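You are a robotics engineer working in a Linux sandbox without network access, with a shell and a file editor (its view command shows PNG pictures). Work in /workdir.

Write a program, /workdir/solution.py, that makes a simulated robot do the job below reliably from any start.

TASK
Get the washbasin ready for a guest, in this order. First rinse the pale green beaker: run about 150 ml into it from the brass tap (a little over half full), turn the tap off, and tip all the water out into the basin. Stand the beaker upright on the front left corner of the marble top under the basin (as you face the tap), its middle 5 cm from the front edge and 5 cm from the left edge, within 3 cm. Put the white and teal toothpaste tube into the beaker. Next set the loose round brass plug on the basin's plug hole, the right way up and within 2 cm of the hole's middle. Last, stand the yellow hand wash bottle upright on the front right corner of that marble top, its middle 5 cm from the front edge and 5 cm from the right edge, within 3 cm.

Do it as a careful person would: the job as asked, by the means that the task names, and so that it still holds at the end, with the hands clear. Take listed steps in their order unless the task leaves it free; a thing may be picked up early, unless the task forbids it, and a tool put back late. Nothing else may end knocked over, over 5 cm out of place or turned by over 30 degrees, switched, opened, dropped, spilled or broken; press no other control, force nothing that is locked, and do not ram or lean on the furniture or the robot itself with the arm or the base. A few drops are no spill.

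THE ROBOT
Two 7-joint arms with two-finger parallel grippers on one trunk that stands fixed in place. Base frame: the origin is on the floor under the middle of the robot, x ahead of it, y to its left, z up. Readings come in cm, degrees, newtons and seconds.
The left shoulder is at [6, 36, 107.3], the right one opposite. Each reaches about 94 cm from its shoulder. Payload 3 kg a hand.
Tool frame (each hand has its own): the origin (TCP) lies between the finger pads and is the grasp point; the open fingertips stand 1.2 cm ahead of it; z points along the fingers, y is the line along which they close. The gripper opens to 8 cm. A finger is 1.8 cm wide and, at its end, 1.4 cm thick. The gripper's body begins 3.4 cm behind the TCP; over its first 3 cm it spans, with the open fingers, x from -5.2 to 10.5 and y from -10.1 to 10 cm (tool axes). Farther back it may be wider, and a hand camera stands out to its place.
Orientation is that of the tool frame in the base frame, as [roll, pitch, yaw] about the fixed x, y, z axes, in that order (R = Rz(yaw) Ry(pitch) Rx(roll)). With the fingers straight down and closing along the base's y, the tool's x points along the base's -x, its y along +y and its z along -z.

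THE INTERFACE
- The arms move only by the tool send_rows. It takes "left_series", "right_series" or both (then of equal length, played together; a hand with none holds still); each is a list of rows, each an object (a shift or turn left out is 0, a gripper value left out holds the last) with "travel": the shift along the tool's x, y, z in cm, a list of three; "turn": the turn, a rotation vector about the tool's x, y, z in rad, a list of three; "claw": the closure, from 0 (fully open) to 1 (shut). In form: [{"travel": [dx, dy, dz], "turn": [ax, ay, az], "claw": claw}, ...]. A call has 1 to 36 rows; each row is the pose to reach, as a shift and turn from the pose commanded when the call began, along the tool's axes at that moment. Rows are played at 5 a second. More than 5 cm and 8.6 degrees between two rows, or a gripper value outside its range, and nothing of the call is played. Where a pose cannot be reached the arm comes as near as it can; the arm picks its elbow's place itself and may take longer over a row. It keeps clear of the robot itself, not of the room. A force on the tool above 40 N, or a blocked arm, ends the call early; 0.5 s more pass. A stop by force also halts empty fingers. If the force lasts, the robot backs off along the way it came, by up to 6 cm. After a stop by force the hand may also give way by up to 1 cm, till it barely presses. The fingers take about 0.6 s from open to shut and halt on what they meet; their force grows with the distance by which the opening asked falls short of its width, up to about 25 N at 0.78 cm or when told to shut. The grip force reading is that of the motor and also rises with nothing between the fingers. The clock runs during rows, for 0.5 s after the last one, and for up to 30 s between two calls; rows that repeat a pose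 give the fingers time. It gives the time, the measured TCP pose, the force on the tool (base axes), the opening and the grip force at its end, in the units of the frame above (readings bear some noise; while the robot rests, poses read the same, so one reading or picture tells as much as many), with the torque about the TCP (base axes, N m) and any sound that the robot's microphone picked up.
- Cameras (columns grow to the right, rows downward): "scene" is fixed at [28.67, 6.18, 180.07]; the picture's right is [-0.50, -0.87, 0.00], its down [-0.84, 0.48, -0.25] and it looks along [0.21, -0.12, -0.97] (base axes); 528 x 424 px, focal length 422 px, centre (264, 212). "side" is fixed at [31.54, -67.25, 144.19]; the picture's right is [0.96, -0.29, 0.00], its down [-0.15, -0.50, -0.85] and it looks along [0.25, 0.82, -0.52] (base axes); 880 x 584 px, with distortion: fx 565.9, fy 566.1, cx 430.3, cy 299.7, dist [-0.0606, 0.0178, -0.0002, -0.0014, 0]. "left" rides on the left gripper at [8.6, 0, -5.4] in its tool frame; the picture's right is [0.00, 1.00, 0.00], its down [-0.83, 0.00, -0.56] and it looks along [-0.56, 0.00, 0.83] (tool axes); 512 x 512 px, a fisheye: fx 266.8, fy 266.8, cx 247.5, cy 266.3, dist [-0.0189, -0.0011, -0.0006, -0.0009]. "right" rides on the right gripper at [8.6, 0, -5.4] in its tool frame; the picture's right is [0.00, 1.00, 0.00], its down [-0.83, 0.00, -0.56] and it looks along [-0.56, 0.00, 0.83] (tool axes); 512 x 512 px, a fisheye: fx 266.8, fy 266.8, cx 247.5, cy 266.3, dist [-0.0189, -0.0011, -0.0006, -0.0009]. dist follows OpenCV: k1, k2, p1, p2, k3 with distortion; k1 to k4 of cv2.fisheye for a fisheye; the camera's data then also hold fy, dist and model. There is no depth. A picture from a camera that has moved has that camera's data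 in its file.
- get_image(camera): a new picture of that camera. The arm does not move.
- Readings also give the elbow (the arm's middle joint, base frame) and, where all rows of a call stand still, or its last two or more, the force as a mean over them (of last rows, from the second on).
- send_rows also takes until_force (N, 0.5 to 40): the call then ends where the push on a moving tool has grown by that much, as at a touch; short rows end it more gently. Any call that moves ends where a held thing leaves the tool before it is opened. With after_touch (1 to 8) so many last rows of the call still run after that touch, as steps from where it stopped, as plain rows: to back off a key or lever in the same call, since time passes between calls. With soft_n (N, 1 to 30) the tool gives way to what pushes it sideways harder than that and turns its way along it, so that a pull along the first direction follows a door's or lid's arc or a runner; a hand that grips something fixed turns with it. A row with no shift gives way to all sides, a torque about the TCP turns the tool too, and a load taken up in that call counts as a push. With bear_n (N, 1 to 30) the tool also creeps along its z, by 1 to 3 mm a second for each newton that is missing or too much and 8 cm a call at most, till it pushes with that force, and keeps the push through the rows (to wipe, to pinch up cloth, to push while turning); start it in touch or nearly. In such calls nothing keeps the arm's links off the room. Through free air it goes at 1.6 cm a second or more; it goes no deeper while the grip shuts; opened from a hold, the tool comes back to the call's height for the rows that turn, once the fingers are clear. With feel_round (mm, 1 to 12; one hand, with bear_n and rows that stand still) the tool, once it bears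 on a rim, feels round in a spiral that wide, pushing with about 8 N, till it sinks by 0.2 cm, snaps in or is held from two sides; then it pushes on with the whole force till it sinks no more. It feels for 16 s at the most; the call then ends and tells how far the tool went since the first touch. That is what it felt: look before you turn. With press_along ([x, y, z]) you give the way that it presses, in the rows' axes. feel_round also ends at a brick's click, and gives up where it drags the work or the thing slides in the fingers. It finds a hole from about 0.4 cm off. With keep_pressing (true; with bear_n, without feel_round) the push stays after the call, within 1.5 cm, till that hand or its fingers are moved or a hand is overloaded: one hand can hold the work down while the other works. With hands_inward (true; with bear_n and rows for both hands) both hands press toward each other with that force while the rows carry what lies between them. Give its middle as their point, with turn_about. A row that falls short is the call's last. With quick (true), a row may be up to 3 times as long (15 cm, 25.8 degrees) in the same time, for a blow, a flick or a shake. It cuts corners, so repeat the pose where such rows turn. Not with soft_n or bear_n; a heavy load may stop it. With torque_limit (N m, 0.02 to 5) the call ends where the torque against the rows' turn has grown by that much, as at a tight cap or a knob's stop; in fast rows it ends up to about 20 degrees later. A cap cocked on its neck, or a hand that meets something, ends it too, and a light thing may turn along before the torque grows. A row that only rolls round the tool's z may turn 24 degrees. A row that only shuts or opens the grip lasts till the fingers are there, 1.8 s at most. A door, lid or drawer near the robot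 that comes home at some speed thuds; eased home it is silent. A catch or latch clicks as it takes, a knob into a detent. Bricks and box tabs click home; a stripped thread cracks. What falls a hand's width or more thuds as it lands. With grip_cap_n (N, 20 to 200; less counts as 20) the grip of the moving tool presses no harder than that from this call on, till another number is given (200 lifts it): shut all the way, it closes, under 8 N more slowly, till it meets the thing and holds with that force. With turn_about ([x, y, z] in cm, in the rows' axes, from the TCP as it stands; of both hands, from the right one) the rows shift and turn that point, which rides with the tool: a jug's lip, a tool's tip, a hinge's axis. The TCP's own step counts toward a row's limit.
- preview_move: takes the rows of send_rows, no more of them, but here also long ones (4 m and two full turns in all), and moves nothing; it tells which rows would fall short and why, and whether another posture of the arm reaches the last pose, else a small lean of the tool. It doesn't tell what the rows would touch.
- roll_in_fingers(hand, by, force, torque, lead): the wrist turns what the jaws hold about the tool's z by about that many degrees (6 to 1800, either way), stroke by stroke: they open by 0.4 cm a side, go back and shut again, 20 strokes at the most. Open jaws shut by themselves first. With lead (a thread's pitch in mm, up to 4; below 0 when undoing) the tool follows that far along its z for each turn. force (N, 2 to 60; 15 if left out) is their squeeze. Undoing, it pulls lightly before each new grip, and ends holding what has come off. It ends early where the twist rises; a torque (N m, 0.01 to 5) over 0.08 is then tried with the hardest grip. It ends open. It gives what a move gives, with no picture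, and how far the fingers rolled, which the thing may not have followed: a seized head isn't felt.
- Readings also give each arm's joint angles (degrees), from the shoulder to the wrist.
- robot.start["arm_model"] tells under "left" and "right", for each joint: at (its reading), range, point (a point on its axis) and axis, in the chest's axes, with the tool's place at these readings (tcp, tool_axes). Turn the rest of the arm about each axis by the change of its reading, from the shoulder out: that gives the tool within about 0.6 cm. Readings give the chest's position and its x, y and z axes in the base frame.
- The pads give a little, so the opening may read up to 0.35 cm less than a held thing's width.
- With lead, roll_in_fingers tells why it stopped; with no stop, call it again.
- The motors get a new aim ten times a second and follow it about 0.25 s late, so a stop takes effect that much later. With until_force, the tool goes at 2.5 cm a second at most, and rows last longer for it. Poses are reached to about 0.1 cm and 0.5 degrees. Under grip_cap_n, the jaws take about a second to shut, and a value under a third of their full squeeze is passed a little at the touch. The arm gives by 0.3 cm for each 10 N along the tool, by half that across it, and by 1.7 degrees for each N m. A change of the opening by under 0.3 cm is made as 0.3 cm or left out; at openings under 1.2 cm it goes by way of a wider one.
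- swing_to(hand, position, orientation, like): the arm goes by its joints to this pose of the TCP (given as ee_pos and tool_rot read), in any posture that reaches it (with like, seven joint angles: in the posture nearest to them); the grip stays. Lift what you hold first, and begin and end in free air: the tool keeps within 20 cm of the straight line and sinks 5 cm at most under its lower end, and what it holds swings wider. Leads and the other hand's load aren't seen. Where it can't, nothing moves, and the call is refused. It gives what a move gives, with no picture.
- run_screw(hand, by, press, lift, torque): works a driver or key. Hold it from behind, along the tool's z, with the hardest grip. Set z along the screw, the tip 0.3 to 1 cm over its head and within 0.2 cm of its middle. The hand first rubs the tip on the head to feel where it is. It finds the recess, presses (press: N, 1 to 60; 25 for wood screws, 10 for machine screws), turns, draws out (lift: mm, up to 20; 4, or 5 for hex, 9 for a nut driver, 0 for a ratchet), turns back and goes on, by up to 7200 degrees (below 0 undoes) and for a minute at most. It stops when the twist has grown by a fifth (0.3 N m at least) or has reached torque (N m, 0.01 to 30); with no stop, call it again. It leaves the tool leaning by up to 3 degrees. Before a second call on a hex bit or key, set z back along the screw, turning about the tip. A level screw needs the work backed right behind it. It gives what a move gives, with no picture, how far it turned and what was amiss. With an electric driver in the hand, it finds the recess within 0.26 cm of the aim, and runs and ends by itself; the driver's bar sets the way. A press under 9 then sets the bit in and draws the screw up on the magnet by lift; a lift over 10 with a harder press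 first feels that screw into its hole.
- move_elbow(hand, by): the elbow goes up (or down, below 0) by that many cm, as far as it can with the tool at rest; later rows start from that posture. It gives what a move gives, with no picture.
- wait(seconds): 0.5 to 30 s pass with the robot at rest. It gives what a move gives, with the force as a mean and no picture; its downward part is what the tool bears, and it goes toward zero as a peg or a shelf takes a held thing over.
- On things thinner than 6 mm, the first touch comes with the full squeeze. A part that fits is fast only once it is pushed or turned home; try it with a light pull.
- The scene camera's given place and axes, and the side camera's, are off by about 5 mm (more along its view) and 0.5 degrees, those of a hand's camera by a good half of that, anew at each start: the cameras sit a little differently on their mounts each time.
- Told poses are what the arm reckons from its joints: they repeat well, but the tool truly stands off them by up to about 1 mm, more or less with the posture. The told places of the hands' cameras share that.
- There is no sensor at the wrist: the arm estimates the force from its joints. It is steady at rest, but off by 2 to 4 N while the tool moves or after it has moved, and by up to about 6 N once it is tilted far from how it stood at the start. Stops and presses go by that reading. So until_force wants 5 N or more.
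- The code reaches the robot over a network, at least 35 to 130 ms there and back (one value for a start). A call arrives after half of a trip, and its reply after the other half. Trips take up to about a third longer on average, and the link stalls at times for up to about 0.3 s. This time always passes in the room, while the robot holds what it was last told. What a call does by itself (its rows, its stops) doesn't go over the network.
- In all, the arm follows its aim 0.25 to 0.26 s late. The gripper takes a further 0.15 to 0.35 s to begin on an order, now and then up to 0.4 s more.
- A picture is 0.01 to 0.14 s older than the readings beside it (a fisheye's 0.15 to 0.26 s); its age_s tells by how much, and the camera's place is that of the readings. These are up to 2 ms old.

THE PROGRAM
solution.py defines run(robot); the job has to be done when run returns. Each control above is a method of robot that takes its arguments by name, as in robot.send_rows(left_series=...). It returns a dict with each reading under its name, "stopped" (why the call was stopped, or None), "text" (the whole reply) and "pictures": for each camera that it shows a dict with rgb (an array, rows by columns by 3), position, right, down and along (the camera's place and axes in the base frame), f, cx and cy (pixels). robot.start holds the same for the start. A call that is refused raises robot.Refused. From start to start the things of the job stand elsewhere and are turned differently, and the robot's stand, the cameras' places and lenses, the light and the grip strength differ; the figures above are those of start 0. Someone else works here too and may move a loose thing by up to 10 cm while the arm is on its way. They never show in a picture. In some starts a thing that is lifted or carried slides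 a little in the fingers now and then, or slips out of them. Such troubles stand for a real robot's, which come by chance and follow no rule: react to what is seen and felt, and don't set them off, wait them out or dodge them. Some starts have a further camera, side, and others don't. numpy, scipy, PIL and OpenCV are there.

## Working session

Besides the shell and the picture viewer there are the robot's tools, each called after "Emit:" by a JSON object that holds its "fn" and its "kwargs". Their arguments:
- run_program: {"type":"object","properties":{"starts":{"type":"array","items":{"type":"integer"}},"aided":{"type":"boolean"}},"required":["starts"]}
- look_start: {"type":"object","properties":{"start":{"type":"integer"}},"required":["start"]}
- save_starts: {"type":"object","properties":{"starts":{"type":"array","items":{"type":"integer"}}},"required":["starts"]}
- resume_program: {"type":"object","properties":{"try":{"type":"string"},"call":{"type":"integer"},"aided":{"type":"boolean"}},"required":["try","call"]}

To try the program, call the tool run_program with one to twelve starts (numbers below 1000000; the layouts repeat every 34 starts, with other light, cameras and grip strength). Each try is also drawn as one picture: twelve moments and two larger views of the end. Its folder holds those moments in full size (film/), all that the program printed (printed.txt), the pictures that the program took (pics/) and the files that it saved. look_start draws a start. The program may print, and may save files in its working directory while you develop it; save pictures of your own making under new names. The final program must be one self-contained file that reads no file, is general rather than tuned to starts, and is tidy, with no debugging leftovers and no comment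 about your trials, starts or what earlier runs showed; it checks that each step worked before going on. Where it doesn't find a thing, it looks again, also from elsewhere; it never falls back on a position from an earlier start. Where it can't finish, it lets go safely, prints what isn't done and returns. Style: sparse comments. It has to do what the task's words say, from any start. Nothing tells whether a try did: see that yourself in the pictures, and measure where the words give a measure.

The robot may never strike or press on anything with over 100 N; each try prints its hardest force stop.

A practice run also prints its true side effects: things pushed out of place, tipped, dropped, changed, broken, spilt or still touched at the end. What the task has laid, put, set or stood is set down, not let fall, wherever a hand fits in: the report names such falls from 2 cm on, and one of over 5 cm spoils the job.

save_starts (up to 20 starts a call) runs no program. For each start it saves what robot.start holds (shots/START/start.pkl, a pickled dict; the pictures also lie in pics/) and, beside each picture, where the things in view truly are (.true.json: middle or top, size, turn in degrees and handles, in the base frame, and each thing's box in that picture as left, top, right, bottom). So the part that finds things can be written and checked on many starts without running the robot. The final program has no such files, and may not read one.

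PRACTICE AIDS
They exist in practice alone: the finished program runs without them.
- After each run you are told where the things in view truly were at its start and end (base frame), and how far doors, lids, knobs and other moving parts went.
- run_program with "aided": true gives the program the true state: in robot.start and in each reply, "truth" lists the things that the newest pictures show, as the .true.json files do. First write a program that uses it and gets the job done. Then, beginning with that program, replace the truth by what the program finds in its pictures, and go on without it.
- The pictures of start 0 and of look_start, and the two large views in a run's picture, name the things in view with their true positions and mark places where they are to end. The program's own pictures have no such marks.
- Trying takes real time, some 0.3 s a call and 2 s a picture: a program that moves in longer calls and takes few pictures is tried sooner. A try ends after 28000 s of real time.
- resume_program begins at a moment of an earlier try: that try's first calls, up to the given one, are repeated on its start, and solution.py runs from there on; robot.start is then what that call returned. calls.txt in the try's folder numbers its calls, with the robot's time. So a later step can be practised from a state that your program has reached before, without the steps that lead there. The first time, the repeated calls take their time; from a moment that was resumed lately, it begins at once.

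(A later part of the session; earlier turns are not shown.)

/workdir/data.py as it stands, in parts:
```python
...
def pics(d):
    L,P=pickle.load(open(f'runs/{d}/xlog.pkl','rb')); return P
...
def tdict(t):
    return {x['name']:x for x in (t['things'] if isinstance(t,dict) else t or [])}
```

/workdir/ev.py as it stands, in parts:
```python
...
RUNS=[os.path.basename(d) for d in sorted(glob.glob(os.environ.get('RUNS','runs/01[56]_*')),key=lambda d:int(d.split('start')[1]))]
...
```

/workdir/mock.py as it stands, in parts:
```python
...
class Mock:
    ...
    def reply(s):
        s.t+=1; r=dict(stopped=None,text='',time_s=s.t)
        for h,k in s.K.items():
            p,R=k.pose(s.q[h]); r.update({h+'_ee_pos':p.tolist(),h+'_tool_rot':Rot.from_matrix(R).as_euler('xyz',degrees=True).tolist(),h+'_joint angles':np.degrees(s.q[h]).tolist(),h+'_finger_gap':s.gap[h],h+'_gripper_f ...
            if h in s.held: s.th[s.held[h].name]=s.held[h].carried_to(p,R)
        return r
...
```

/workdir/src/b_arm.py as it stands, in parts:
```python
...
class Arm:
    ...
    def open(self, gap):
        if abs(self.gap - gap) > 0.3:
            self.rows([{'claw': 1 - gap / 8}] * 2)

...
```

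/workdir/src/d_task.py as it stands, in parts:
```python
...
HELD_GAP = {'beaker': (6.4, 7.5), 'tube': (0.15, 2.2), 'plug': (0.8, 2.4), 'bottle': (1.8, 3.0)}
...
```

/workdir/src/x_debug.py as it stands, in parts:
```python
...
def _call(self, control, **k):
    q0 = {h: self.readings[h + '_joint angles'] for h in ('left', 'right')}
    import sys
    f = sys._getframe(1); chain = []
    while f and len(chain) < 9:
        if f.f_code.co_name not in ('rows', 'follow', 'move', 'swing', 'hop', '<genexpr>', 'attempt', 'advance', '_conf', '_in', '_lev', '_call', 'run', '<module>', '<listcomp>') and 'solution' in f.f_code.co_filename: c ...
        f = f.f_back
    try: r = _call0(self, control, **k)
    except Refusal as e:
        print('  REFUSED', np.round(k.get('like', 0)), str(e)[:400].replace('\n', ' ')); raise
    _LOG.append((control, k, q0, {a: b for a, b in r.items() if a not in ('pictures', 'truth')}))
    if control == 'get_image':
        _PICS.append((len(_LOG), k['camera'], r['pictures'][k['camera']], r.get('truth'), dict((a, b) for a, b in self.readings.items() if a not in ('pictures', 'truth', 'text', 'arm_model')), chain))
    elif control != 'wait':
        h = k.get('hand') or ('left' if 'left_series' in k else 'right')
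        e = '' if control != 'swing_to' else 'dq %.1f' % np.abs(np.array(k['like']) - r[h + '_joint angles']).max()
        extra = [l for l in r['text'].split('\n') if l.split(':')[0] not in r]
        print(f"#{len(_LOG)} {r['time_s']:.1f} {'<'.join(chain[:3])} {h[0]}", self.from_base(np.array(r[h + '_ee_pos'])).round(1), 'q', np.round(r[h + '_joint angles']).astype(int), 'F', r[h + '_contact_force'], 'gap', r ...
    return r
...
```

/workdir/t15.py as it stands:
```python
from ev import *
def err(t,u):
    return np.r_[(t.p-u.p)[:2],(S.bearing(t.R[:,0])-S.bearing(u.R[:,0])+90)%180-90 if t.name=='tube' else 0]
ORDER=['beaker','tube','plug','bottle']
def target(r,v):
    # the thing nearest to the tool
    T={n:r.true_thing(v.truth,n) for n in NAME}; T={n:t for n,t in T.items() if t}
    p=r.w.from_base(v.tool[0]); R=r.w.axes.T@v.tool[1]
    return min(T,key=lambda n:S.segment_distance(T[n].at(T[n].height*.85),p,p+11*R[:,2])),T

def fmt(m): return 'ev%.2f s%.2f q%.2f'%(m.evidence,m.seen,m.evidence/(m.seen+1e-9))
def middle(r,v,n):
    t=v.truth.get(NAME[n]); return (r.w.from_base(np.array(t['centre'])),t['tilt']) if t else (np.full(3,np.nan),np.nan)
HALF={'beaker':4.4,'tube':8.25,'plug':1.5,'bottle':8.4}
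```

Emit:
{"fn": "run_program", "kwargs": {"starts": [160,161,162,163,164,165,166,167,168,169,184,186], "aided": true}}

```text
start 160: the program ran to its end; ended at 510 s after 229 calls; force stops 0; side effects: none; picture: runs/017_start160/film.png
truly, at the start (base frame, cm): rinsing beaker middle [53.5, 24.1, 81.0], turned 175.0 degrees; basin middle [60.4, 4.4, 83.9], turned 0.0 degrees; vanity top middle [59.6, 3.9, 76.0], turned 0.0 degrees; toothpaste tube middle [43.3, -15.1, 84.8], turned -158.0 degrees; basin plug middle [54.0, -16.0, 78.1], turned 0.0 degrees; plug hole top [60.4, 4.4, 78.7], turned 0.0 degrees; hand wash bottle middle [70.9, -16.1, 85.0], turned 85.0 degrees; bottle cap middle [70.9, -16.1, 93.0], turned 85.0 degrees; temperature knob middle [77.0, 12.3, 112.2], turned to 0.0 degrees (shut -45.0, open 45.0); tap lever middle [76.0, 12.3, 107.1], turned to 0.0 degrees (shut 0.0, open 48.0)
truly, at the end (base frame, cm): rinsing beaker middle [44.0, 22.3, 81.0], turned -169.0 degrees; basin middle [60.4, 4.4, 83.9], turned 0.0 degrees; vanity top middle [59.6, 3.9, 76.0], turned 0.0 degrees; toothpaste tube middle [44.0, 22.4, 85.3], turned -159.0 degrees; basin plug middle [60.4, 4.3, 80.2], turned -33.0 degrees; plug hole top [60.4, 4.4, 78.7], turned 0.0 degrees; hand wash bottle middle [44.3, -14.3, 85.0], turned 85.0 degrees
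truly, parts that move: temperature knob turns from -45 (shut) to 45 (open) degrees: 0 at the start, -0.6 to 0.3 on the way, 0.3 at the end; tap lever turns from 0 (shut) to 48 (open) degrees: 0 at the start, 0 to 10.2 on the way, -0 at the end; vanity drawer slides from 0 (shut) to 300 (open) mm: 0 at the start, 0 to 0 on the way, 0 at the end
no arm finds a free way | no arm finds a free way | no arm finds a free way | no arm finds a free way | no arm finds a free way | no arm finds a free way | Not done: set plug on plug hole

start 161: the program ran to its end; ended at 2438 s after 1331 calls; force stops 0; side effects: toothpaste on the floor; picture: runs/017_start161/film.png
truly, at the start (base frame, cm): rinsing beaker middle [32.7, 16.0, 81.0], turned 45.0 degrees; basin middle [53.7, 10.5, 83.9], turned 45.0 degrees; vanity top middle [53.5, 9.5, 76.0], turned 45.0 degrees; toothpaste tube middle [55.9, -14.9, 84.8], turned 45.0 degrees; basin plug middle [63.6, -8.5, 78.1], turned 45.0 degrees; plug hole top [53.7, 10.5, 78.7], turned 45.0 degrees; hand wash bottle middle [72.1, 1.3, 85.0], turned 57.0 degrees; temperature knob middle [59.9, 27.7, 112.2], turned to 0.0 degrees (shut -45.0, open 45.0); tap lever middle [59.2, 27.1, 107.1], turned to 0.0 degrees (shut 0.0, open 48.0); bottle cap middle [72.1, 1.3, 93.0], turned 57.0 degrees
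truly, at the end (base frame, cm): rinsing beaker middle [31.9, 14.7, 81.0], turned 38.0 degrees; basin middle [53.7, 10.5, 83.9], turned 45.0 degrees; vanity top middle [53.5, 9.5, 76.0], turned 45.0 degrees; toothpaste tube middle [31.4, -11.5, 1.1], turned -15.0 degrees; basin plug middle [53.7, 10.5, 80.2], turned 51.0 degrees; plug hole top [53.7, 10.5, 78.7], turned 45.0 degrees; hand wash bottle middle [55.7, -14.2, 85.0], turned 57.0 degrees; temperature knob middle [59.9, 27.7, 112.2], turned to 0.5 degrees (shut -45.0, open 45.0); tap lever middle [59.2, 27.1, 107.1], turned to -0.0 degrees (shut 0.0, open 48.0)
truly, parts that move: temperature knob turns from -45 (shut) to 45 (open) degrees: 0 at the start, 0 to 0.5 on the way, 0.5 at the end; tap lever turns from 0 (shut) to 48 (open) degrees: 0 at the start, 0 to 9.7 on the way, -0 at the end; vanity drawer slides from 0 (shut) to 300 (open) mm: 0 at the start, 0 to 0 on the way, 0 at the end
SLID beaker [-6.5 -1.2 90.2] lean 6 err [-0.1 -0 | HELD_OFF tube [-14.6 -16.3  93.6] lean 0 err [-0 | HELD_OFF tube [-16.4  18.1  88.1] lean 0 err [3. | OFF tube [-16.   17.3  77.2] lean 12 err [13.6 1 | not found: tube | not found: tube | not found: tube | not found: tube | not found: tube | not found: tube | Not done: stand beaker on front left corner | Not done: put tube into beaker

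start 162: the program ran to its end; ended at 495 s after 221 calls; force stops 0; side effects: none; picture: runs/017_start162/film.png
truly, at the start (base frame, cm): rinsing beaker middle [27.4, 11.0, 81.0], turned 129.0 degrees; basin middle [53.7, 10.5, 83.9], turned 45.0 degrees; vanity top middle [53.5, 9.5, 76.0], turned 45.0 degrees; toothpaste tube middle [56.7, -14.9, 84.8], turned 132.0 degrees; basin plug middle [63.6, -8.5, 78.1], turned 45.0 degrees; plug hole top [53.7, 10.5, 78.7], turned 45.0 degrees; hand wash bottle middle [73.2, 2.5, 85.0], turned 38.0 degrees; temperature knob middle [59.9, 27.7, 112.2], turned to 0.0 degrees (shut -45.0, open 45.0); tap lever middle [59.2, 27.1, 107.1], turned to 0.0 degrees (shut 0.0, open 48.0); bottle cap middle [73.2, 2.5, 93.0], turned 38.0 degrees
truly, at the end (base frame, cm): rinsing beaker middle [29.7, 11.7, 81.0], turned 96.0 degrees; basin middle [53.7, 10.5, 83.9], turned 45.0 degrees; vanity top middle [53.5, 9.5, 76.0], turned 45.0 degrees; toothpaste tube middle [29.8, 11.7, 85.3], turned 132.0 degrees; basin plug middle [53.8, 10.5, 80.2], turned 39.0 degrees; plug hole top [53.7, 10.5, 78.7], turned 45.0 degrees; hand wash bottle middle [55.7, -14.3, 85.0], turned 38.0 degrees; temperature knob middle [59.9, 27.7, 112.2], turned to 0.0 degrees (shut -45.0, open 45.0); tap lever middle [59.2, 27.1, 107.1], turned to -0.0 degrees (shut 0.0, open 48.0)
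truly, parts that move: temperature knob turns from -45 (shut) to 45 (open) degrees: 0 at the start, -0.5 to 0 on the way, 0 at the end; tap lever turns from 0 (shut) to 48 (open) degrees: 0 at the start, 0 to 10.1 on the way, -0 at the end; vanity drawer slides from 0 (shut) to 300 (open) mm: 0 at the start, 0 to 0 on the way, 0 at the end
right: row 8: held thing left tool; commanded po | plug is not in fingers

start 163: the program ran to its end; ended at 419 s after 202 calls; force stops 0; side effects: none; picture: runs/017_start163/film.png
truly, at the start (base frame, cm): rinsing beaker middle [52.7, 20.7, 81.0], turned 103.0 degrees; basin middle [70.4, 4.4, 83.9], turned 0.0 degrees; vanity top middle [69.6, 3.9, 76.0], turned 0.0 degrees; toothpaste tube middle [54.0, -15.0, 84.8], turned 0.0 degrees; basin plug middle [64.0, -16.0, 78.1], turned 0.0 degrees; plug hole top [70.4, 4.4, 78.7], turned 0.0 degrees; hand wash bottle middle [73.6, -15.7, 85.0], turned -85.0 degrees; bottle cap middle [73.6, -15.7, 93.0], turned -85.0 degrees; temperature knob middle [87.0, 12.3, 112.2], turned to 0.0 degrees (shut -45.0, open 45.0); tap lever middle [86.0, 12.3, 107.1], turned to 0.0 degrees (shut 0.0, open 48.0)
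truly, at the end (base frame, cm): rinsing beaker middle [53.6, 22.3, 81.0], turned 88.0 degrees; basin middle [70.4, 4.4, 83.9], turned 0.0 degrees; vanity top middle [69.6, 3.9, 76.0], turned 0.0 degrees; toothpaste tube middle [53.8, 22.3, 85.3], turned -1.0 degrees; basin plug middle [70.3, 4.4, 80.2], turned -2.0 degrees; plug hole top [70.4, 4.4, 78.7], turned 0.0 degrees; hand wash bottle middle [54.2, -14.5, 85.0], turned -85.0 degrees; bottle cap middle [54.2, -14.5, 93.0], turned -85.0 degrees
truly, parts that move: temperature knob turns from -45 (shut) to 45 (open) degrees: 0 at the start, -0.3 to 0.9 on the way, 0.9 at the end; tap lever turns from 0 (shut) to 48 (open) degrees: 0 at the start, 0 to 10.2 on the way, 0 at the end; vanity drawer slides from 0 (shut) to 300 (open) mm: 0 at the start, 0 to 0 on the way, 0 at the end

start 164: the program ran to its end; ended at 465 s after 224 calls; force stops 0; side effects: none; picture: runs/017_start164/film.png
truly, at the start (base frame, cm): rinsing beaker middle [36.6, 21.3, 81.0], turned 123.0 degrees; basin middle [60.8, 17.5, 83.9], turned 45.0 degrees; vanity top middle [60.6, 16.6, 76.0], turned 45.0 degrees; toothpaste tube middle [62.9, -7.8, 84.8], turned 45.0 degrees; basin plug middle [71.6, 0.2, 78.1], turned -48.0 degrees; plug hole top [60.8, 17.5, 78.7], turned 45.0 degrees; hand wash bottle middle [78.1, 5.9, 85.0], turned 138.0 degrees; temperature knob middle [66.9, 34.8, 112.2], turned to 0.0 degrees (shut -45.0, open 45.0); tap lever middle [66.3, 34.1, 107.1], turned to 0.0 degrees (shut 0.0, open 48.0)
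truly, at the end (base frame, cm): rinsing beaker middle [36.8, 18.7, 81.0], turned 109.0 degrees; basin middle [60.8, 17.5, 83.9], turned 45.0 degrees; vanity top middle [60.6, 16.6, 76.0], turned 45.0 degrees; toothpaste tube middle [36.9, 18.5, 85.3], turned 45.0 degrees; basin plug middle [60.8, 17.5, 80.2], turned -74.0 degrees; plug hole top [60.8, 17.5, 78.7], turned 45.0 degrees; hand wash bottle middle [62.8, -7.3, 85.0], turned 138.0 degrees; temperature knob middle [66.9, 34.8, 112.2], turned to 0.5 degrees (shut -45.0, open 45.0); tap lever middle [66.2, 34.2, 107.1], turned to -0.0 degrees (shut 0.0, open 48.0)
truly, parts that move: temperature knob turns from -45 (shut) to 45 (open) degrees: 0 at the start, -0.4 to 0.5 on the way, 0.5 at the end; tap lever turns from 0 (shut) to 48 (open) degrees: 0 at the start, 0 to 9.7 on the way, -0 at the end; vanity drawer slides from 0 (shut) to 300 (open) mm: 0 at the start, 0 to 0 on the way, 0 at the end

start 165: the program ran to its end; ended at 706 s after 317 calls; force stops 0; side effects: none; picture: runs/017_start165/film.png
truly, at the start (base frame, cm): rinsing beaker middle [40.0, 23.4, 81.0], turned -117.0 degrees; basin middle [55.4, 4.4, 83.9], turned 0.0 degrees; vanity top middle [54.6, 3.9, 76.0], turned 0.0 degrees; toothpaste tube middle [39.0, -15.0, 84.8], turned 0.0 degrees; basin plug middle [49.0, -16.0, 78.1], turned 0.0 degrees; plug hole top [55.4, 4.4, 78.7], turned 0.0 degrees; hand wash bottle middle [66.0, -16.2, 85.0], turned -94.0 degrees; temperature knob middle [72.0, 12.3, 112.2], turned to 0.0 degrees (shut -45.0, open 45.0); tap lever middle [71.0, 12.3, 107.1], turned to 0.0 degrees (shut 0.0, open 48.0); bottle cap middle [66.0, -16.2, 93.0], turned -94.0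 degrees
truly, at the end (base frame, cm): rinsing beaker middle [39.2, 22.4, 81.0], turned -90.0 degrees; basin middle [55.4, 4.4, 83.9], turned 0.0 degrees; vanity top middle [54.6, 3.9, 76.0], turned 0.0 degrees; toothpaste tube middle [39.4, 22.2, 85.3], turned 0.0 degrees; basin plug middle [55.4, 4.4, 80.2], turned -45.0 degrees; plug hole top [55.4, 4.4, 78.7], turned 0.0 degrees; hand wash bottle middle [39.4, -14.5, 85.0], turned -109.0 degrees; bar of soap middle [38.0, -80.0, 79.0], turned -90.0 degrees; soap dish middle [38.0, -80.0, 77.8], turned -90.0 degrees
truly, parts that move: temperature knob turns from -45 (shut) to 45 (open) degrees: 0 at the start, -0.6 to 0.9 on the way, 0.9 at the end; tap lever turns from 0 (shut) to 48 (open) degrees: 0 at the start, 0 to 9.2 on the way, 0 at the end; soap pump slides from 0 (shut) to 13 (open) mm: -0 at the start, -0 to -0 on the way, -0 at the end; vanity drawer slides from 0 (shut) to 300 (open) mm: 0 at the start, 0 to 0 on the way, 0 at the end; large flush button slides from 0 (shut) to 6 (open) mm: -0 at the start, -0 to -0 on the way, -0 at the end; small flush button slides from 0 (shut) to 6 (open) mm: -0 at the start, -0 to -0 on the way, -0 at the end
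right arm finds no free way | right arm finds no free way

start 166: the program ran to its end; ended at 488 s after 220 calls; force stops 0; side effects: none; picture: runs/017_start166/film.png
truly, at the start (base frame, cm): rinsing beaker middle [39.8, 30.2, 81.0], turned 45.0 degrees; basin middle [60.8, 24.6, 83.9], turned 45.0 degrees; vanity top middle [60.6, 23.6, 76.0], turned 45.0 degrees; toothpaste tube middle [62.9, -0.7, 84.8], turned 45.0 degrees; basin plug middle [70.7, 5.6, 78.1], turned 45.0 degrees; plug hole top [60.8, 24.6, 78.7], turned 45.0 degrees; hand wash bottle middle [83.2, 20.8, 85.0], turned -39.0 degrees; temperature knob middle [66.9, 41.9, 112.2], turned to 0.0 degrees (shut -45.0, open 45.0); tap lever middle [66.3, 41.2, 107.1], turned to 0.0 degrees (shut 0.0, open 48.0)
truly, at the end (base frame, cm): rinsing beaker middle [36.9, 25.8, 81.0], turned 55.0 degrees; basin middle [60.8, 24.6, 83.9], turned 45.0 degrees; vanity top middle [60.6, 23.6, 76.0], turned 45.0 degrees; toothpaste tube middle [36.7, 25.7, 85.3], turned 75.0 degrees; basin plug middle [60.8, 24.6, 80.2], turned 44.0 degrees; plug hole top [60.8, 24.6, 78.7], turned 45.0 degrees; hand wash bottle middle [62.7, -0.2, 85.0], turned -54.0 degrees; eucalyptus bunch middle [10.3, 81.0, 57.9], turned 45.0 degrees; tap lever middle [66.2, 41.3, 107.1], turned to -0.0 degrees (shut 0.0, open 48.0)
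truly, parts that move: temperature knob turns from -45 (shut) to 45 (open) degrees: 0 at the start, 0 to 0.8 on the way, 0.8 at the end; tap lever turns from 0 (shut) to 48 (open) degrees: 0 at the start, 0 to 9.8 on the way, -0 at the end; vanity drawer slides from 0 (shut) to 300 (open) mm: 0 at the start, 0 to 0 on the way, 0 at the end

start 167: the program ran to its end; ended at 431 s after 198 calls; force stops 0; side effects: none; picture: runs/017_start167/film.png
truly, at the start (base frame, cm): rinsing beaker middle [59.5, 23.2, 81.0], turned 0.0 degrees; basin middle [70.4, 4.4, 83.9], turned 0.0 degrees; vanity top middle [69.6, 3.9, 76.0], turned 0.0 degrees; toothpaste tube middle [54.0, -15.0, 84.8], turned 0.0 degrees; basin plug middle [51.6, -7.4, 78.1], turned 4.0 degrees; plug hole top [70.4, 4.4, 78.7], turned 0.0 degrees; hand wash bottle middle [83.3, -16.2, 85.0], turned 178.0 degrees; temperature knob middle [87.0, 12.3, 112.2], turned to 0.0 degrees (shut -45.0, open 45.0); tap lever middle [86.0, 12.3, 107.1], turned to 0.0 degrees (shut 0.0, open 48.0)
truly, at the end (base frame, cm): rinsing beaker middle [54.1, 22.2, 81.0], turned 24.0 degrees; basin middle [70.4, 4.4, 83.9], turned 0.0 degrees; vanity top middle [69.6, 3.9, 76.0], turned 0.0 degrees; toothpaste tube middle [54.0, 22.3, 85.3], turned 0.0 degrees; basin plug middle [70.4, 4.4, 80.2], turned 4.0 degrees; plug hole top [70.4, 4.4, 78.7], turned 0.0 degrees; hand wash bottle middle [54.1, -14.4, 85.0], turned -167.0 degrees; bottle cap middle [54.1, -14.4, 93.0], turned -167.0 degrees
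truly, parts that move: temperature knob turns from -45 (shut) to 45 (open) degrees: 0 at the start, 0 to 1 on the way, 1 at the end; tap lever turns from 0 (shut) to 48 (open) degrees: 0 at the start, 0 to 10 on the way, -0 at the end; vanity drawer slides from 0 (shut) to 300 (open) mm: 0 at the start, 0 to 0 on the way, 0 at the end
HELD_OFF beaker [-15.3  16.5  93.7] lean 0 err [ | HELD_OFF beaker [ 2.3 -1.7 93.6] lean 0 err [-0.

start 168: the program ran to its end; ended at 454 s after 214 calls; force stops 0; side effects: none; picture: runs/017_start168/film.png
truly, at the start (base frame, cm): rinsing beaker middle [54.8, 22.1, 81.0], turned 160.0 degrees; basin middle [70.4, 4.4, 83.9], turned 0.0 degrees; vanity top middle [69.6, 3.9, 76.0], turned 0.0 degrees; toothpaste tube middle [54.0, -15.0, 84.8], turned 0.0 degrees; basin plug middle [62.2, -15.1, 78.1], turned -4.0 degrees; plug hole top [70.4, 4.4, 78.7], turned 0.0 degrees; hand wash bottle middle [78.2, -15.8, 85.0], turned -93.0 degrees; bottle cap middle [78.2, -15.8, 93.0], turned -93.0 degrees; temperature knob middle [87.0, 12.3, 112.2], turned to 0.0 degrees (shut -45.0, open 45.0); tap lever middle [86.0, 12.3, 107.1], turned to 0.0 degrees (shut 0.0, open 48.0)
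truly, at the end (base frame, cm): rinsing beaker middle [54.3, 22.4, 81.0], turned 145.0 degrees; basin middle [70.4, 4.4, 83.9], turned 0.0 degrees; vanity top middle [69.6, 3.9, 76.0], turned 0.0 degrees; toothpaste tube middle [54.6, 22.3, 85.3], turned -1.0 degrees; basin plug middle [70.3, 4.4, 80.2], turned -34.0 degrees; plug hole top [70.4, 4.4, 78.7], turned 0.0 degrees; hand wash bottle middle [54.4, -14.4, 85.0], turned -93.0 degrees; bottle cap middle [54.4, -14.4, 93.0], turned -93.0 degrees
truly, parts that move: temperature knob turns from -45 (shut) to 45 (open) degrees: 0 at the start, -0.4 to 0.7 on the way, 0.7 at the end; tap lever turns from 0 (shut) to 48 (open) degrees: 0 at the start, 0 to 9.5 on the way, 0 at the end; vanity drawer slides from 0 (shut) to 300 (open) mm: 0 at the start, 0 to 0 on the way, 0 at the end

start 169: the program ran to its end; ended at 455 s after 208 calls; force stops 0; side effects: none; picture: runs/017_start169/film.png
truly, at the start (base frame, cm): rinsing beaker middle [33.4, 25.3, 81.0], turned 54.0 degrees; basin middle [53.7, 17.5, 83.9], turned 45.0 degrees; vanity top middle [53.5, 16.6, 76.0], turned 45.0 degrees; toothpaste tube middle [55.9, -7.8, 84.8], turned 45.0 degrees; basin plug middle [65.7, 0.5, 78.1], turned -128.0 degrees; plug hole top [53.7, 17.5, 78.7], turned 45.0 degrees; hand wash bottle middle [76.2, 13.8, 85.0], turned -39.0 degrees; temperature knob middle [59.9, 34.8, 112.2], turned to 0.0 degrees (shut -45.0, open 45.0); tap lever middle [59.2, 34.1, 107.1], turned to 0.0 degrees (shut 0.0, open 48.0)
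truly, at the end (base frame, cm): rinsing beaker middle [29.4, 18.7, 81.0], turned 66.0 degrees; basin middle [53.7, 17.5, 83.9], turned 45.0 degrees; vanity top middle [53.5, 16.6, 76.0], turned 45.0 degrees; toothpaste tube middle [29.4, 18.8, 85.3], turned 107.0 degrees; basin plug middle [53.7, 17.5, 80.2], turned -158.0 degrees; plug hole top [53.7, 17.5, 78.7], turned 45.0 degrees; hand wash bottle middle [55.7, -7.3, 85.0], turned -39.0 degrees; temperature knob middle [59.9, 34.8, 112.2], turned to 0.9 degrees (shut -45.0, open 45.0); tap lever middle [59.1, 34.2, 107.1], turned to -0.0 degrees (shut 0.0, open 48.0)
truly, parts that move: temperature knob turns from -45 (shut) to 45 (open) degrees: 0 at the start, -0.1 to 1 on the way, 0.9 at the end; tap lever turns from 0 (shut) to 48 (open) degrees: 0 at the start, 0 to 9.7 on the way, -0 at the end; vanity drawer slides from 0 (shut) to 300 (open) mm: 0 at the start, 0 to 0 on the way, 0 at the end

start 184: the program ran to its end; ended at 449 s after 216 calls; force stops 0; side effects: none; picture: runs/017_start184/film.png
truly, at the start (base frame, cm): rinsing beaker middle [32.7, 16.0, 81.0], turned 45.0 degrees; basin middle [53.7, 10.5, 83.9], turned 45.0 degrees; vanity top middle [53.5, 9.5, 76.0], turned 45.0 degrees; toothpaste tube middle [55.9, -14.9, 84.8], turned 45.0 degrees; basin plug middle [60.0, -8.8, 78.1], turned 37.0 degrees; plug hole top [53.7, 10.5, 78.7], turned 45.0 degrees; hand wash bottle middle [75.7, 5.6, 85.0], turned 128.0 degrees; temperature knob middle [59.9, 27.7, 112.2], turned to 0.0 degrees (shut -45.0, open 45.0); tap lever middle [59.2, 27.1, 107.1], turned to 0.0 degrees (shut 0.0, open 48.0)
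truly, at the end (base frame, cm): rinsing beaker middle [29.7, 11.7, 81.0], turned 59.0 degrees; basin middle [53.7, 10.5, 83.9], turned 45.0 degrees; vanity top middle [53.5, 9.5, 76.0], turned 45.0 degrees; toothpaste tube middle [29.5, 11.6, 85.3], turned 45.0 degrees; basin plug middle [53.7, 10.4, 80.2], turned 21.0 degrees; plug hole top [53.7, 10.5, 78.7], turned 45.0 degrees; hand wash bottle middle [55.4, -14.3, 85.0], turned 128.0 degrees; temperature knob middle [59.9, 27.7, 112.2], turned to 0.4 degrees (shut -45.0, open 45.0); tap lever middle [59.2, 27.1, 107.1], turned to -0.0 degrees (shut 0.0, open 48.0)
truly, parts that move: temperature knob turns from -45 (shut) to 45 (open) degrees: 0 at the start, -0.1 to 0.4 on the way, 0.4 at the end; tap lever turns from 0 (shut) to 48 (open) degrees: 0 at the start, 0 to 10.1 on the way, -0 at the end; vanity drawer slides from 0 (shut) to 300 (open) mm: 0 at the start, 0 to 0 on the way, 0 at the end

start 186: the program ran to its end; ended at 572 s after 246 calls; force stops 0; side effects: none; picture: runs/017_start186/film.png
truly, at the start (base frame, cm): rinsing beaker middle [39.8, 30.2, 81.0], turned 45.0 degrees; basin middle [60.8, 24.6, 83.9], turned 45.0 degrees; vanity top middle [60.6, 23.6, 76.0], turned 45.0 degrees; toothpaste tube middle [62.9, -0.7, 84.8], turned 45.0 degrees; basin plug middle [70.7, 5.6, 78.1], turned 45.0 degrees; plug hole top [60.8, 24.6, 78.7], turned 45.0 degrees; hand wash bottle middle [82.5, 19.9, 85.0], turned -125.0 degrees; temperature knob middle [66.9, 41.9, 112.2], turned to 0.0 degrees (shut -45.0, open 45.0); tap lever middle [66.3, 41.2, 107.1], turned to 0.0 degrees (shut 0.0, open 48.0)
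truly, at the end (base frame, cm): rinsing beaker middle [36.8, 25.9, 81.0], turned 60.0 degrees; basin middle [60.8, 24.6, 83.9], turned 45.0 degrees; vanity top middle [60.6, 23.6, 76.0], turned 45.0 degrees; toothpaste tube middle [36.7, 25.9, 85.3], turned 78.0 degrees; basin plug middle [60.8, 24.6, 80.2], turned 43.0 degrees; plug hole top [60.8, 24.6, 78.7], turned 45.0 degrees; hand wash bottle middle [62.6, -0.3, 85.0], turned -125.0 degrees; eucalyptus bunch middle [10.3, 81.0, 57.9], turned 45.0 degrees; tap lever middle [66.3, 41.2, 107.1], turned to -0.0 degrees (shut 0.0, open 48.0)
truly, parts that move: temperature knob turns from -45 (shut) to 45 (open) degrees: 0 at the start, -0.4 to 0.1 on the way, 0.1 at the end; tap lever turns from 0 (shut) to 48 (open) degrees: 0 at the start, 0 to 9.8 on the way, -0 at the end; vanity drawer slides from 0 (shut) to 300 (open) mm: 0 at the start, 0 to 0 on the way, 0 at the end
beaker is not where it was
```

```bash
cd /workdir; n=$(grep -n 'HELD_OFF' runs/017_start161/log.txt | head -1 | cut -d: -f1); sed -n "$((n-16)),$((n+22))p" runs/017_start161/log.txt | grep -v 'plan ' | cut -c1-200
```

```text
#109 249.2 open<pick<move_over_rim r [-16.9  18.4  94.9] q [  -4   47   86  144 -120   94  -48] F [-0.7, -2.3, -0.2] gap 4.49 0.0    
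#110 250.9 travel<pick<move_over_rim r [-16.2  15.1  98.4] q [-20  37  96 138 -93  72 -34] F [-0.7, -1.8, 0.4] gap 4.49 0.1 dq 2.7   
#111 252.3 travel<pick<move_over_rim r [-14.9  -2.6  97.6] q [-38  37  92 130 -66  68 -35] F [-0.6, -1.4, 1.0] gap 4.49 0.0 dq 0.4   
#112 253.9 travel<pick<move_over_rim r [-16.5 -19.5 100.3] q [-57  32  87 122 -38  61 -36] F [-0.9, -0.9, 0.7] gap 4.49 0.1 dq 1.3   
   confirm tube ev0.37 s0.73 [-16.4 -19.3  76.6] lean 0 err [0.1 0.1 0. ] true tilt 0 | top ev0.37 s0.73 [-16.4 -19.3  76.6] pic 18
#114 259.0 pick<move_over_rim<put_tube r [-16.4 -19.4  94.2] q [-46  27  71 126 -34  50   1] F [-0.3, 0.5, 0.9] gap 4.49 0.1    
   confirm tube ev0.17 s0.54 [-16.4 -19.4  76.6] lean 0 err [0.1 0.1 0. ] true tilt 0 | top ev0.17 s0.54 [-16.3 -19.4  76.6] pic 19
#116 263.4 pick<move_over_rim<put_tube r [-16.3 -19.3  90.3] q [-41  31  65 126 -40  47   5] F [-0.4, -1.9, 1.0] gap 4.49 0.0    
#117 265.8 shut<pick<move_over_rim r [-16.3 -19.3  90.3] q [-40  31  65 126 -40  47   5] F [0.1, -3.3, 1.0] gap 1.22 32.7    
   held tube [-16.4 -19.4  76.6] lean 0 err [ 0.1 -0.1 -0.1] true tilt 0 0.0 ev0.16 s0.50 ev0.20 s0.54 pic 20
#119 269.2 carry<move_over_rim<put_tube r [-16.3 -19.3  91.8] q [-43  29  67 126 -37  48   4] F [-1.2, -1.0, 0.7] gap 0.87 32.8    
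#120 271.2 carry<move_over_rim<put_tube r [-14.4 -16.3  91.9] q [-37  30  66 124 -37  49   8] F [-1.3, -2.6, 3.5] gap 0.85 32.5    
#121 276.2 carry<move_over_rim<put_tube r [-14.5 -16.3 107.3] q [-59  21  92 117 -23  65  -2] F [-0.7, -1.5, -0.9] gap 0.56 32.6    
HELD_OFF tube [-14.6 -16.3  93.6] lean 0 err [-0.4  0.   2.8] true tilt 1 0.0 ev0.10 s0.46 ev0.13 s0.49 pic 21
#123 282.4 set_down<move_over_rim<put_tube r [ -8.9   0.6 107.4] q [-27  19  78 111 -21  66  14] F [-0.3, -1.6, -1.9] gap 0.48 33.3    
#124 287.2 set_down<move_over_rim<put_tube r [-16.3  18.1 107.5] q [-36  13 104 121 -14  63  29] F [0.2, -2.7, -0.3] gap 0.48 33.1    
#125 289.4 set_down<move_over_rim<put_tube r [-16.3  18.2 101.8] q [-20  10  86 126 -13  54  28] F [-0.5, -0.6, -0.6] gap 0.48 33.2    
HELD_OFF tube [-16.4  18.1  88.1] lean 0 err [3.4 0.1 2.7] true tilt 28 0.0 ev-0.05 s0.46 ev-0.02 s0.49 pic 22
#127 294.8 set_down<move_over_rim<put_tube r [-16.3  18.2  92.4] q [  1  22  64 129 -28  45  39] F [-1.9, -1.4, 1.3] gap 0.46 33.2    
#128 297.1 set_down<move_over_rim<put_tube r [-16.3  18.1  91. ] q [  3  23  61 129 -30  43  40] F [-1.4, -0.5, -1.1] gap 0.46 32.8  stopped in row 9 (right hand): the force on the tool changed by as 
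#129 298.3 set_down<move_over_rim<put_tube r [-16.3  18.1  90.9] q [  3  23  61 129 -30  43  40] F [-1.5, -0.4, -0.9] gap 0.46 33.2  stopped in row 3 (right hand): the force on the tool changed by as 
#130 299.7 open<set_down<move_over_rim r [-16.3  18.1  90.9] q [  3  23  61 129 -30  43  40] F [-0.8, 0.2, 1.8] gap 4.47 0.0    
#131 302.2 set_down<move_over_rim<put_tube r [-16.3  18.1  96.4] q [ -6  16  71 128 -20  48  33] F [-0.8, -1.9, -1.8] gap 4.47 0.0    
#132 304.9 set_down<move_over_rim<put_tube r [-16.3  18.2 101.9] q [ -6   2  70 126  -2  53  66] F [0.5, -0.3, -0.7] gap 4.47 0.1    
   confirm tube ev0.07 s0.35 [-16.   17.3  77.2] lean 12 err [13.6 16.7 84.2] true tilt 97 | top ev0.03 s0.21 [15.8 12.1 76.6] pic 23
OFF tube [-16.   17.3  77.2] lean 12 err [13.6 16.7 84.2] true tilt 97
#134 310.8 travel<pick<move_over_rim r [-12.9   9.3 101.2] q [ -4   4  56 125   7  51  33] F [-0.8, -1.0, 1.9] gap 4.47 0.0 dq 0.3   
#135 312.3 travel<pick<move_over_rim r [-11.1  -0.8  99.9] q [ -4   7  44 124  15  49   1] F [0.0, -0.4, -0.7] gap 4.47 0.1 dq 3.0   
#136 313.8 travel<pick<move_over_rim r [-11.3 -11.8  98.1] q [ -1  10  29 124  24  47 -32] F [-1.5, -0.6, 1.2] gap 4.47 0.2 dq 1.3   
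#137 315.4 travel<pick<move_over_rim r [-14.  -23.1  96.1] q [  2  12  14 123  33  44 -65] F [-1.0, -0.7, -0.2] gap 4.47 0.0 dq 0.8   
#138 316.7 travel<pick<move_over_rim r [-12.  -23.5  92.2] q [  3  19  13 120  41  41 -89] F [-0.6, -0.7, 0.5] gap 4.47 0.0 dq 0.8   
#139 318.1 travel<pick<move_over_rim r [-10.7 -24.2  87.8] q [   6   26   11  118   50   37 -113] F [-1.4, -0.4, 0.0] gap 4.47 0.0 dq 0.1   
   confirm plug ev0.56 s1.00 [ -6.5 -20.4  76.6] lean 0 err [ 0.  -0.1  0. ] true tilt 0 | top ev0.56 s1.00 [ -6.5 -20.4  76.6] pic 24
```

```bash
cd /workdir && cat > t29.py <<'EOF'
from t15 import *
from scipy.spatial.transform import Rotation as Rot
out=[]
for d in RUNS:
    P=pics(d); first={}; lines=[]
    for i,(n,c,p,t,r,ch) in enumerate(P):
        if 'in_hand' not in ch: continue
        T=tdict(t); tp=np.array(r[c+'_ee_pos']); R=Rot.from_euler('xyz',r[c+'_tool_rot'],degrees=True).as_matrix(); gap=r[c+'_finger_gap']
        cand=[k for k in NAME if NAME[k] in T and S.HELD_GAP[k][0]<gap<S.HELD_GAP[k][1]]
        if not cand: continue
        k=min(cand,key=lambda k:np.linalg.norm(np.array(T[NAME[k]]['centre'])-tp)-HALF[k]); x=T[NAME[k]]
        loc=(np.array(x['centre'])-tp)@R
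        if 'pick' in ch: first[k]=(loc,gap,R,x['tilt']); continue
        if k in first:
            dl=(loc-first[k][0])@first[k][2].T
            if np.linalg.norm(dl)>0.45: lines.append('%s#%d dz%.1f dxy%.1f tilt%d gap%.2f>%.2f'%(k,i,dl[2],np.hypot(*dl[:2]),x['tilt'],first[k][1],gap))
    if lines: print(d.replace('start',''),'; '.join(lines))
EOF
RUNS='runs/01[3-7]_*' python3 t29.py
```

```text
013_7 tube#22 dz-0.5 dxy0.1 tilt1 gap1.23>1.14; plug#35 dz-0.7 dxy0.1 tilt0 gap1.65>1.62; plug#36 dz-0.7 dxy0.1 tilt12 gap1.65>1.62
013_24 beaker#18 dz0.6 dxy0.1 tilt5 gap6.75>6.68; beaker#20 dz1.1 dxy0.3 tilt3 gap6.75>6.65; beaker#21 dz1.1 dxy0.3 tilt3 gap6.75>6.65; tube#27 dz-1.0 dxy0.0 tilt1 gap1.23>1.01
013_25 tube#26 dz-1.5 dxy0.6 tilt3 gap1.20>0.86; tube#27 dz-1.9 dxy0.6 tilt3 gap1.20>0.76
013_28 beaker#15 dz0.7 dxy0.2 tilt1 gap6.93>6.84; beaker#16 dz0.8 dxy0.1 tilt1 gap6.93>6.84
015_140 beaker#15 dz0.3 dxy0.4 tilt2 gap6.96>6.88; beaker#16 dz0.2 dxy0.4 tilt1 gap6.96>6.88
015_141 tube#22 dz-0.6 dxy0.0 tilt0 gap1.14>1.02
015_144 tube#27 dz-0.6 dxy0.0 tilt0 gap1.20>1.06
016_150 beaker#20 dz0.4 dxy0.1 tilt2 gap7.03>7.00; tube#27 dz-0.7 dxy0.0 tilt1 gap1.20>1.05
016_155 tube#28 dz-0.8 dxy0.0 tilt0 gap1.22>1.04
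016_156 tube#21 dz-0.6 dxy0.1 tilt0 gap1.14>1.00; tube#22 dz-1.1 dxy0.1 tilt1 gap1.14>0.91
017_161 beaker#15 dz1.1 dxy0.6 tilt5 gap6.99>6.83; beaker#16 dz1.2 dxy0.5 tilt3 gap6.99>6.80; tube#21 dz-2.9 dxy0.5 tilt1 gap1.22>0.56; tube#22 dz-2.8 dxy3.3 tilt28 gap1.22>0.48
017_165 tube#39 dz-0.8 dxy0.1 tilt1 gap1.20>1.02
017_167 beaker#12 dz-1.3 dxy0.2 tilt3 gap6.86>6.95; beaker#13 dz-1.4 dxy0.2 tilt3 gap6.86>6.95; beaker#15 dz-0.6 dxy0.3 tilt2 gap6.86>6.80; beaker#16 dz-0.7 dxy0.3 tilt0 gap6.86>6.80; tube#22 dz-0.8 dxy0.0 tilt1 gap1.20>1.04
017_169 beaker#13 dz0.5 dxy0.1 tilt0 gap6.99>6.87; beaker#15 dz0.6 dxy0.0 tilt0 gap6.99>6.87; beaker#16 dz0.6 dxy0.1 tilt3 gap6.99>6.87
017_184 tube#22 dz-0.7 dxy0.1 tilt0 gap1.22>1.07
```

```bash
cd /workdir && grep -v '^#' runs/017_start160/log.txt | grep -e plug -e Trouble | tail -22 | head -12 | cut -c1-170; echo; n=$(grep -n 'Trouble' runs/017_start165/log.txt | head -1 | cut -d: -f1); sed -n "$((n-7)),$((n+3))p" runs/017_start165/log.txt | cut -c1-190;  grep -B4 Trouble runs/017_start165/log.txt | tail -5 | cut -c1-190; python3 - <<'EOF'
import glob,re,collections,numpy as np
D=collections.defaultdict(list)
for f in glob.glob('runs/01[567]*/log.txt'):
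    for l in open(f):
        m=re.match(r'\s+confirm (\w+) ev(\S+) s(\S+) \[(.*?)\] lean \S+ err \[(.*?)\]',l)
        if m:
            e=np.linalg.norm([float(x) for x in m.group(5).split()]); z=float(m.group(4).split()[2])
            D[m.group(1),z>76.9,e<1.3].append((float(m.group(2)),float(m.group(2))/(float(m.group(3))+1e-6)))
        m=re.match(r'\s*(held|SLID|HELD_OFF) (\w+) .* ev(\S+) s(\S+) ev(\S+) s(\S+)',l)
        if m: D['held '+m.group(2),0,m.group(1)!='HELD_OFF'].append((float(m.group(5)),float(m.group(5))/(float(m.group(6))+1e-6)))
for k,v in sorted(D.items()):
    v=np.array(v); print(k,len(v),'ev',np.percentile(v[:,0],[0,5,50,100]).round(2),'share',np.percentile(v[:,1],[0,5,50,100]).round(2))
EOF
```

```text
   any plug 5 ev0.53 s1.55 [ -6.4 -20.4  76.6] lean 0 err [-0.  0.  0.] true tilt 0
   confirm plug ev0.53 s1.00 [ -6.3 -20.3  76.6] lean 0 err [0.  0.1 0. ] true tilt 0 | top ev0.53 s1.00 [ -6.3 -20.3  76.6] pic 29
   confirm plug ev0.54 s1.00 [ -6.3 -20.3  76.6] lean 0 err [0.  0.1 0. ] true tilt 0 | top ev0.54 s1.00 [ -6.3 -20.3  76.6] pic 30
   held plug [ -6.3 -20.3  76.6] lean 0 err [-0.1  0.1  0. ] true tilt 0 0.0 ev0.38 s0.82 ev0.40 s0.88 pic 31
   held plug [-14.4 -16.3  93.8] lean 0 err [ 0.1  0.1 -0. ] true tilt 0 0.0 ev0.40 s0.81 ev0.42 s0.79 pic 32
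   held plug [-0.   0.  81.7] lean 13 err [ 0.1  0.1 -0. ] true tilt 12 0.0 ev0.39 s0.82 ev0.43 s0.81 pic 33
   confirm plug ev0.47 s1.00 [ 0.3 -0.1 78.7] lean 4 err [0.1 0.1 0. ] true tilt 0 | top ev0.00 s0.02 [  2.9 -18.4  76.6] pic 34
   any plug 2 ev0.33 s0.88 [21.7 -8.3 76.6] lean 0 err [21.7 -8.2 -2.1] true tilt 0
Trouble: no arm finds a free way
Trouble: no arm finds a free way
Trouble: no arm finds a free way
   any plug 2 ev0.33 s0.88 [21.8 -8.2 76.6] lean 0 err [21.7 -8.1 -2.1] true tilt 0

#57 135.9 travel<pick<rinse r [-11.  -44.6 105.5] q [ -2 -11  18 139 -44  88 -12] F [-7.5, -1.7, 1.0] gap 8.0 0.1 dq 0.3   
#58 137.5 travel<pick<rinse r [ -7.  -22.2 102.3] q [ 13   2  33 136 -67  84 -19] F [-2.4, -2.1, 2.5] gap 8.0 0.1 dq 7.0   
#59 139.1 travel<pick<rinse r [-19.9   3.5  97.4] q [ 42  14  35 134 -89  80 -25] F [-0.1, -0.1, 0.5] gap 8.0 0.0 dq 0.2   
#60 140.2 travel<pick<rinse r [-22.4   9.4  94. ] q [  50   22   30  130 -101   82  -26] F [2.3, -0.3, -0.5] gap 8.0 0.0 dq 0.5   
#61 141.3 travel<pick<rinse r [-25.4  13.7  90.6] q [  58   29   26  127 -112   84  -29] F [0.8, -0.9, 0.8] gap 8.0 0.2 dq 0.3   
   confirm beaker ev0.49 s0.98 [-14.9  16.1  76.6] lean 0 err [ 0.3 -0.1 -0. ] true tilt 0 | top ev0.49 s0.98 [-14.9  16.1  76.6] pic 14
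  plan failed right 0.0
Trouble: the right arm finds no free way
#63 143.7 travel<park<rinse r [-22.3   9.4  94.1] q [  51   22   30  130 -101   81  -26] F [0.8, 0.3, 1.0] gap 8.0 0.0 dq 0.8   
#64 145.0 travel<park<rinse r [-19.9   3.4  97.4] q [ 42  14  34 133 -89  80 -25] F [0.9, -1.3, -0.7] gap 8.0 0.0 dq 0.6   
#65 146.6 travel<park<rinse r [ -7.  -22.3 102.3] q [ 26   1  20 136 -66  84 -19] F [-0.6, 0.1, 1.2] gap 8.0 0.0 dq 5.9   
#101 230.3 travel<pick<rinse r [-19.7   9.9  98. ] q [  43   26   38  127 -108   96  -36] F [0.8, -1.6, 0.8] gap 8.0 0.0 dq 1.1   
#102 231.4 travel<pick<rinse r [-25.7  14.2  90.6] q [  47   34   38  126 -115   90  -31] F [2.1, -1.0, -1.0] gap 8.0 0.0 dq 2.5   
   confirm beaker ev0.50 s0.98 [-14.9  16.2  76.6] lean 0 err [ 0.3 -0.1  0. ] true tilt 0 | top ev0.50 s0.98 [-14.9  16.2  76.6] pic 20
  plan failed right 0.0
Trouble: the right arm finds no free way
('beaker', False, np.False_) 5 ev [-0.15 -0.13  0.06  0.2 ] share [-0.16 -0.14  0.06  0.21]
('beaker', False, np.True_) 152 ev [0.28 0.32 0.49 0.56] share [0.43 0.46 0.51 0.57]
('bottle', False, np.True_) 108 ev [0.23 0.29 0.44 0.57] share [0.27 0.43 0.51 0.58]
('held beaker', 0, False) 2 ev [0.19 0.19 0.2  0.2 ] share [0.23 0.24 0.24 0.25]
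('held beaker', 0, True) 203 ev [0.26 0.31 0.38 0.48] share [0.32 0.43 0.49 0.58]
('held bottle', 0, True) 72 ev [0.21 0.25 0.42 0.49] share [0.38 0.41 0.5  0.62]
('held plug', 0, True) 112 ev [0.36 0.38 0.41 0.51] share [0.42 0.44 0.5  0.57]
('held tube', 0, False) 2 ev [-0.02 -0.01  0.06  0.13] share [-0.04 -0.03  0.11  0.27]
('held tube', 0, True) 108 ev [0.16 0.17 0.19 0.25] share [0.25 0.31 0.35 0.43]
('plug', False, np.False_) 2 ev [-0.19 -0.19 -0.18 -0.18] share [-0.19 -0.19 -0.18 -0.18]
('plug', False, np.True_) 84 ev [0.49 0.5  0.54 0.56] share [0.49 0.5  0.54 0.56]
('plug', True, np.True_) 36 ev [0.45 0.45 0.47 0.5 ] share [0.45 0.45 0.47 0.5 ]
('tube', False, np.True_) 76 ev [0.14 0.16 0.29 0.43] share [0.25 0.29 0.39 0.52]
('tube', True, np.False_) 1 ev [0.07 0.07 0.07 0.07] share [0.2 0.2 0.2 0.2]
('tube', True, np.True_) 35 ev [0.24 0.24 0.27 0.31] share [0.41 0.42 0.47 0.54]
```

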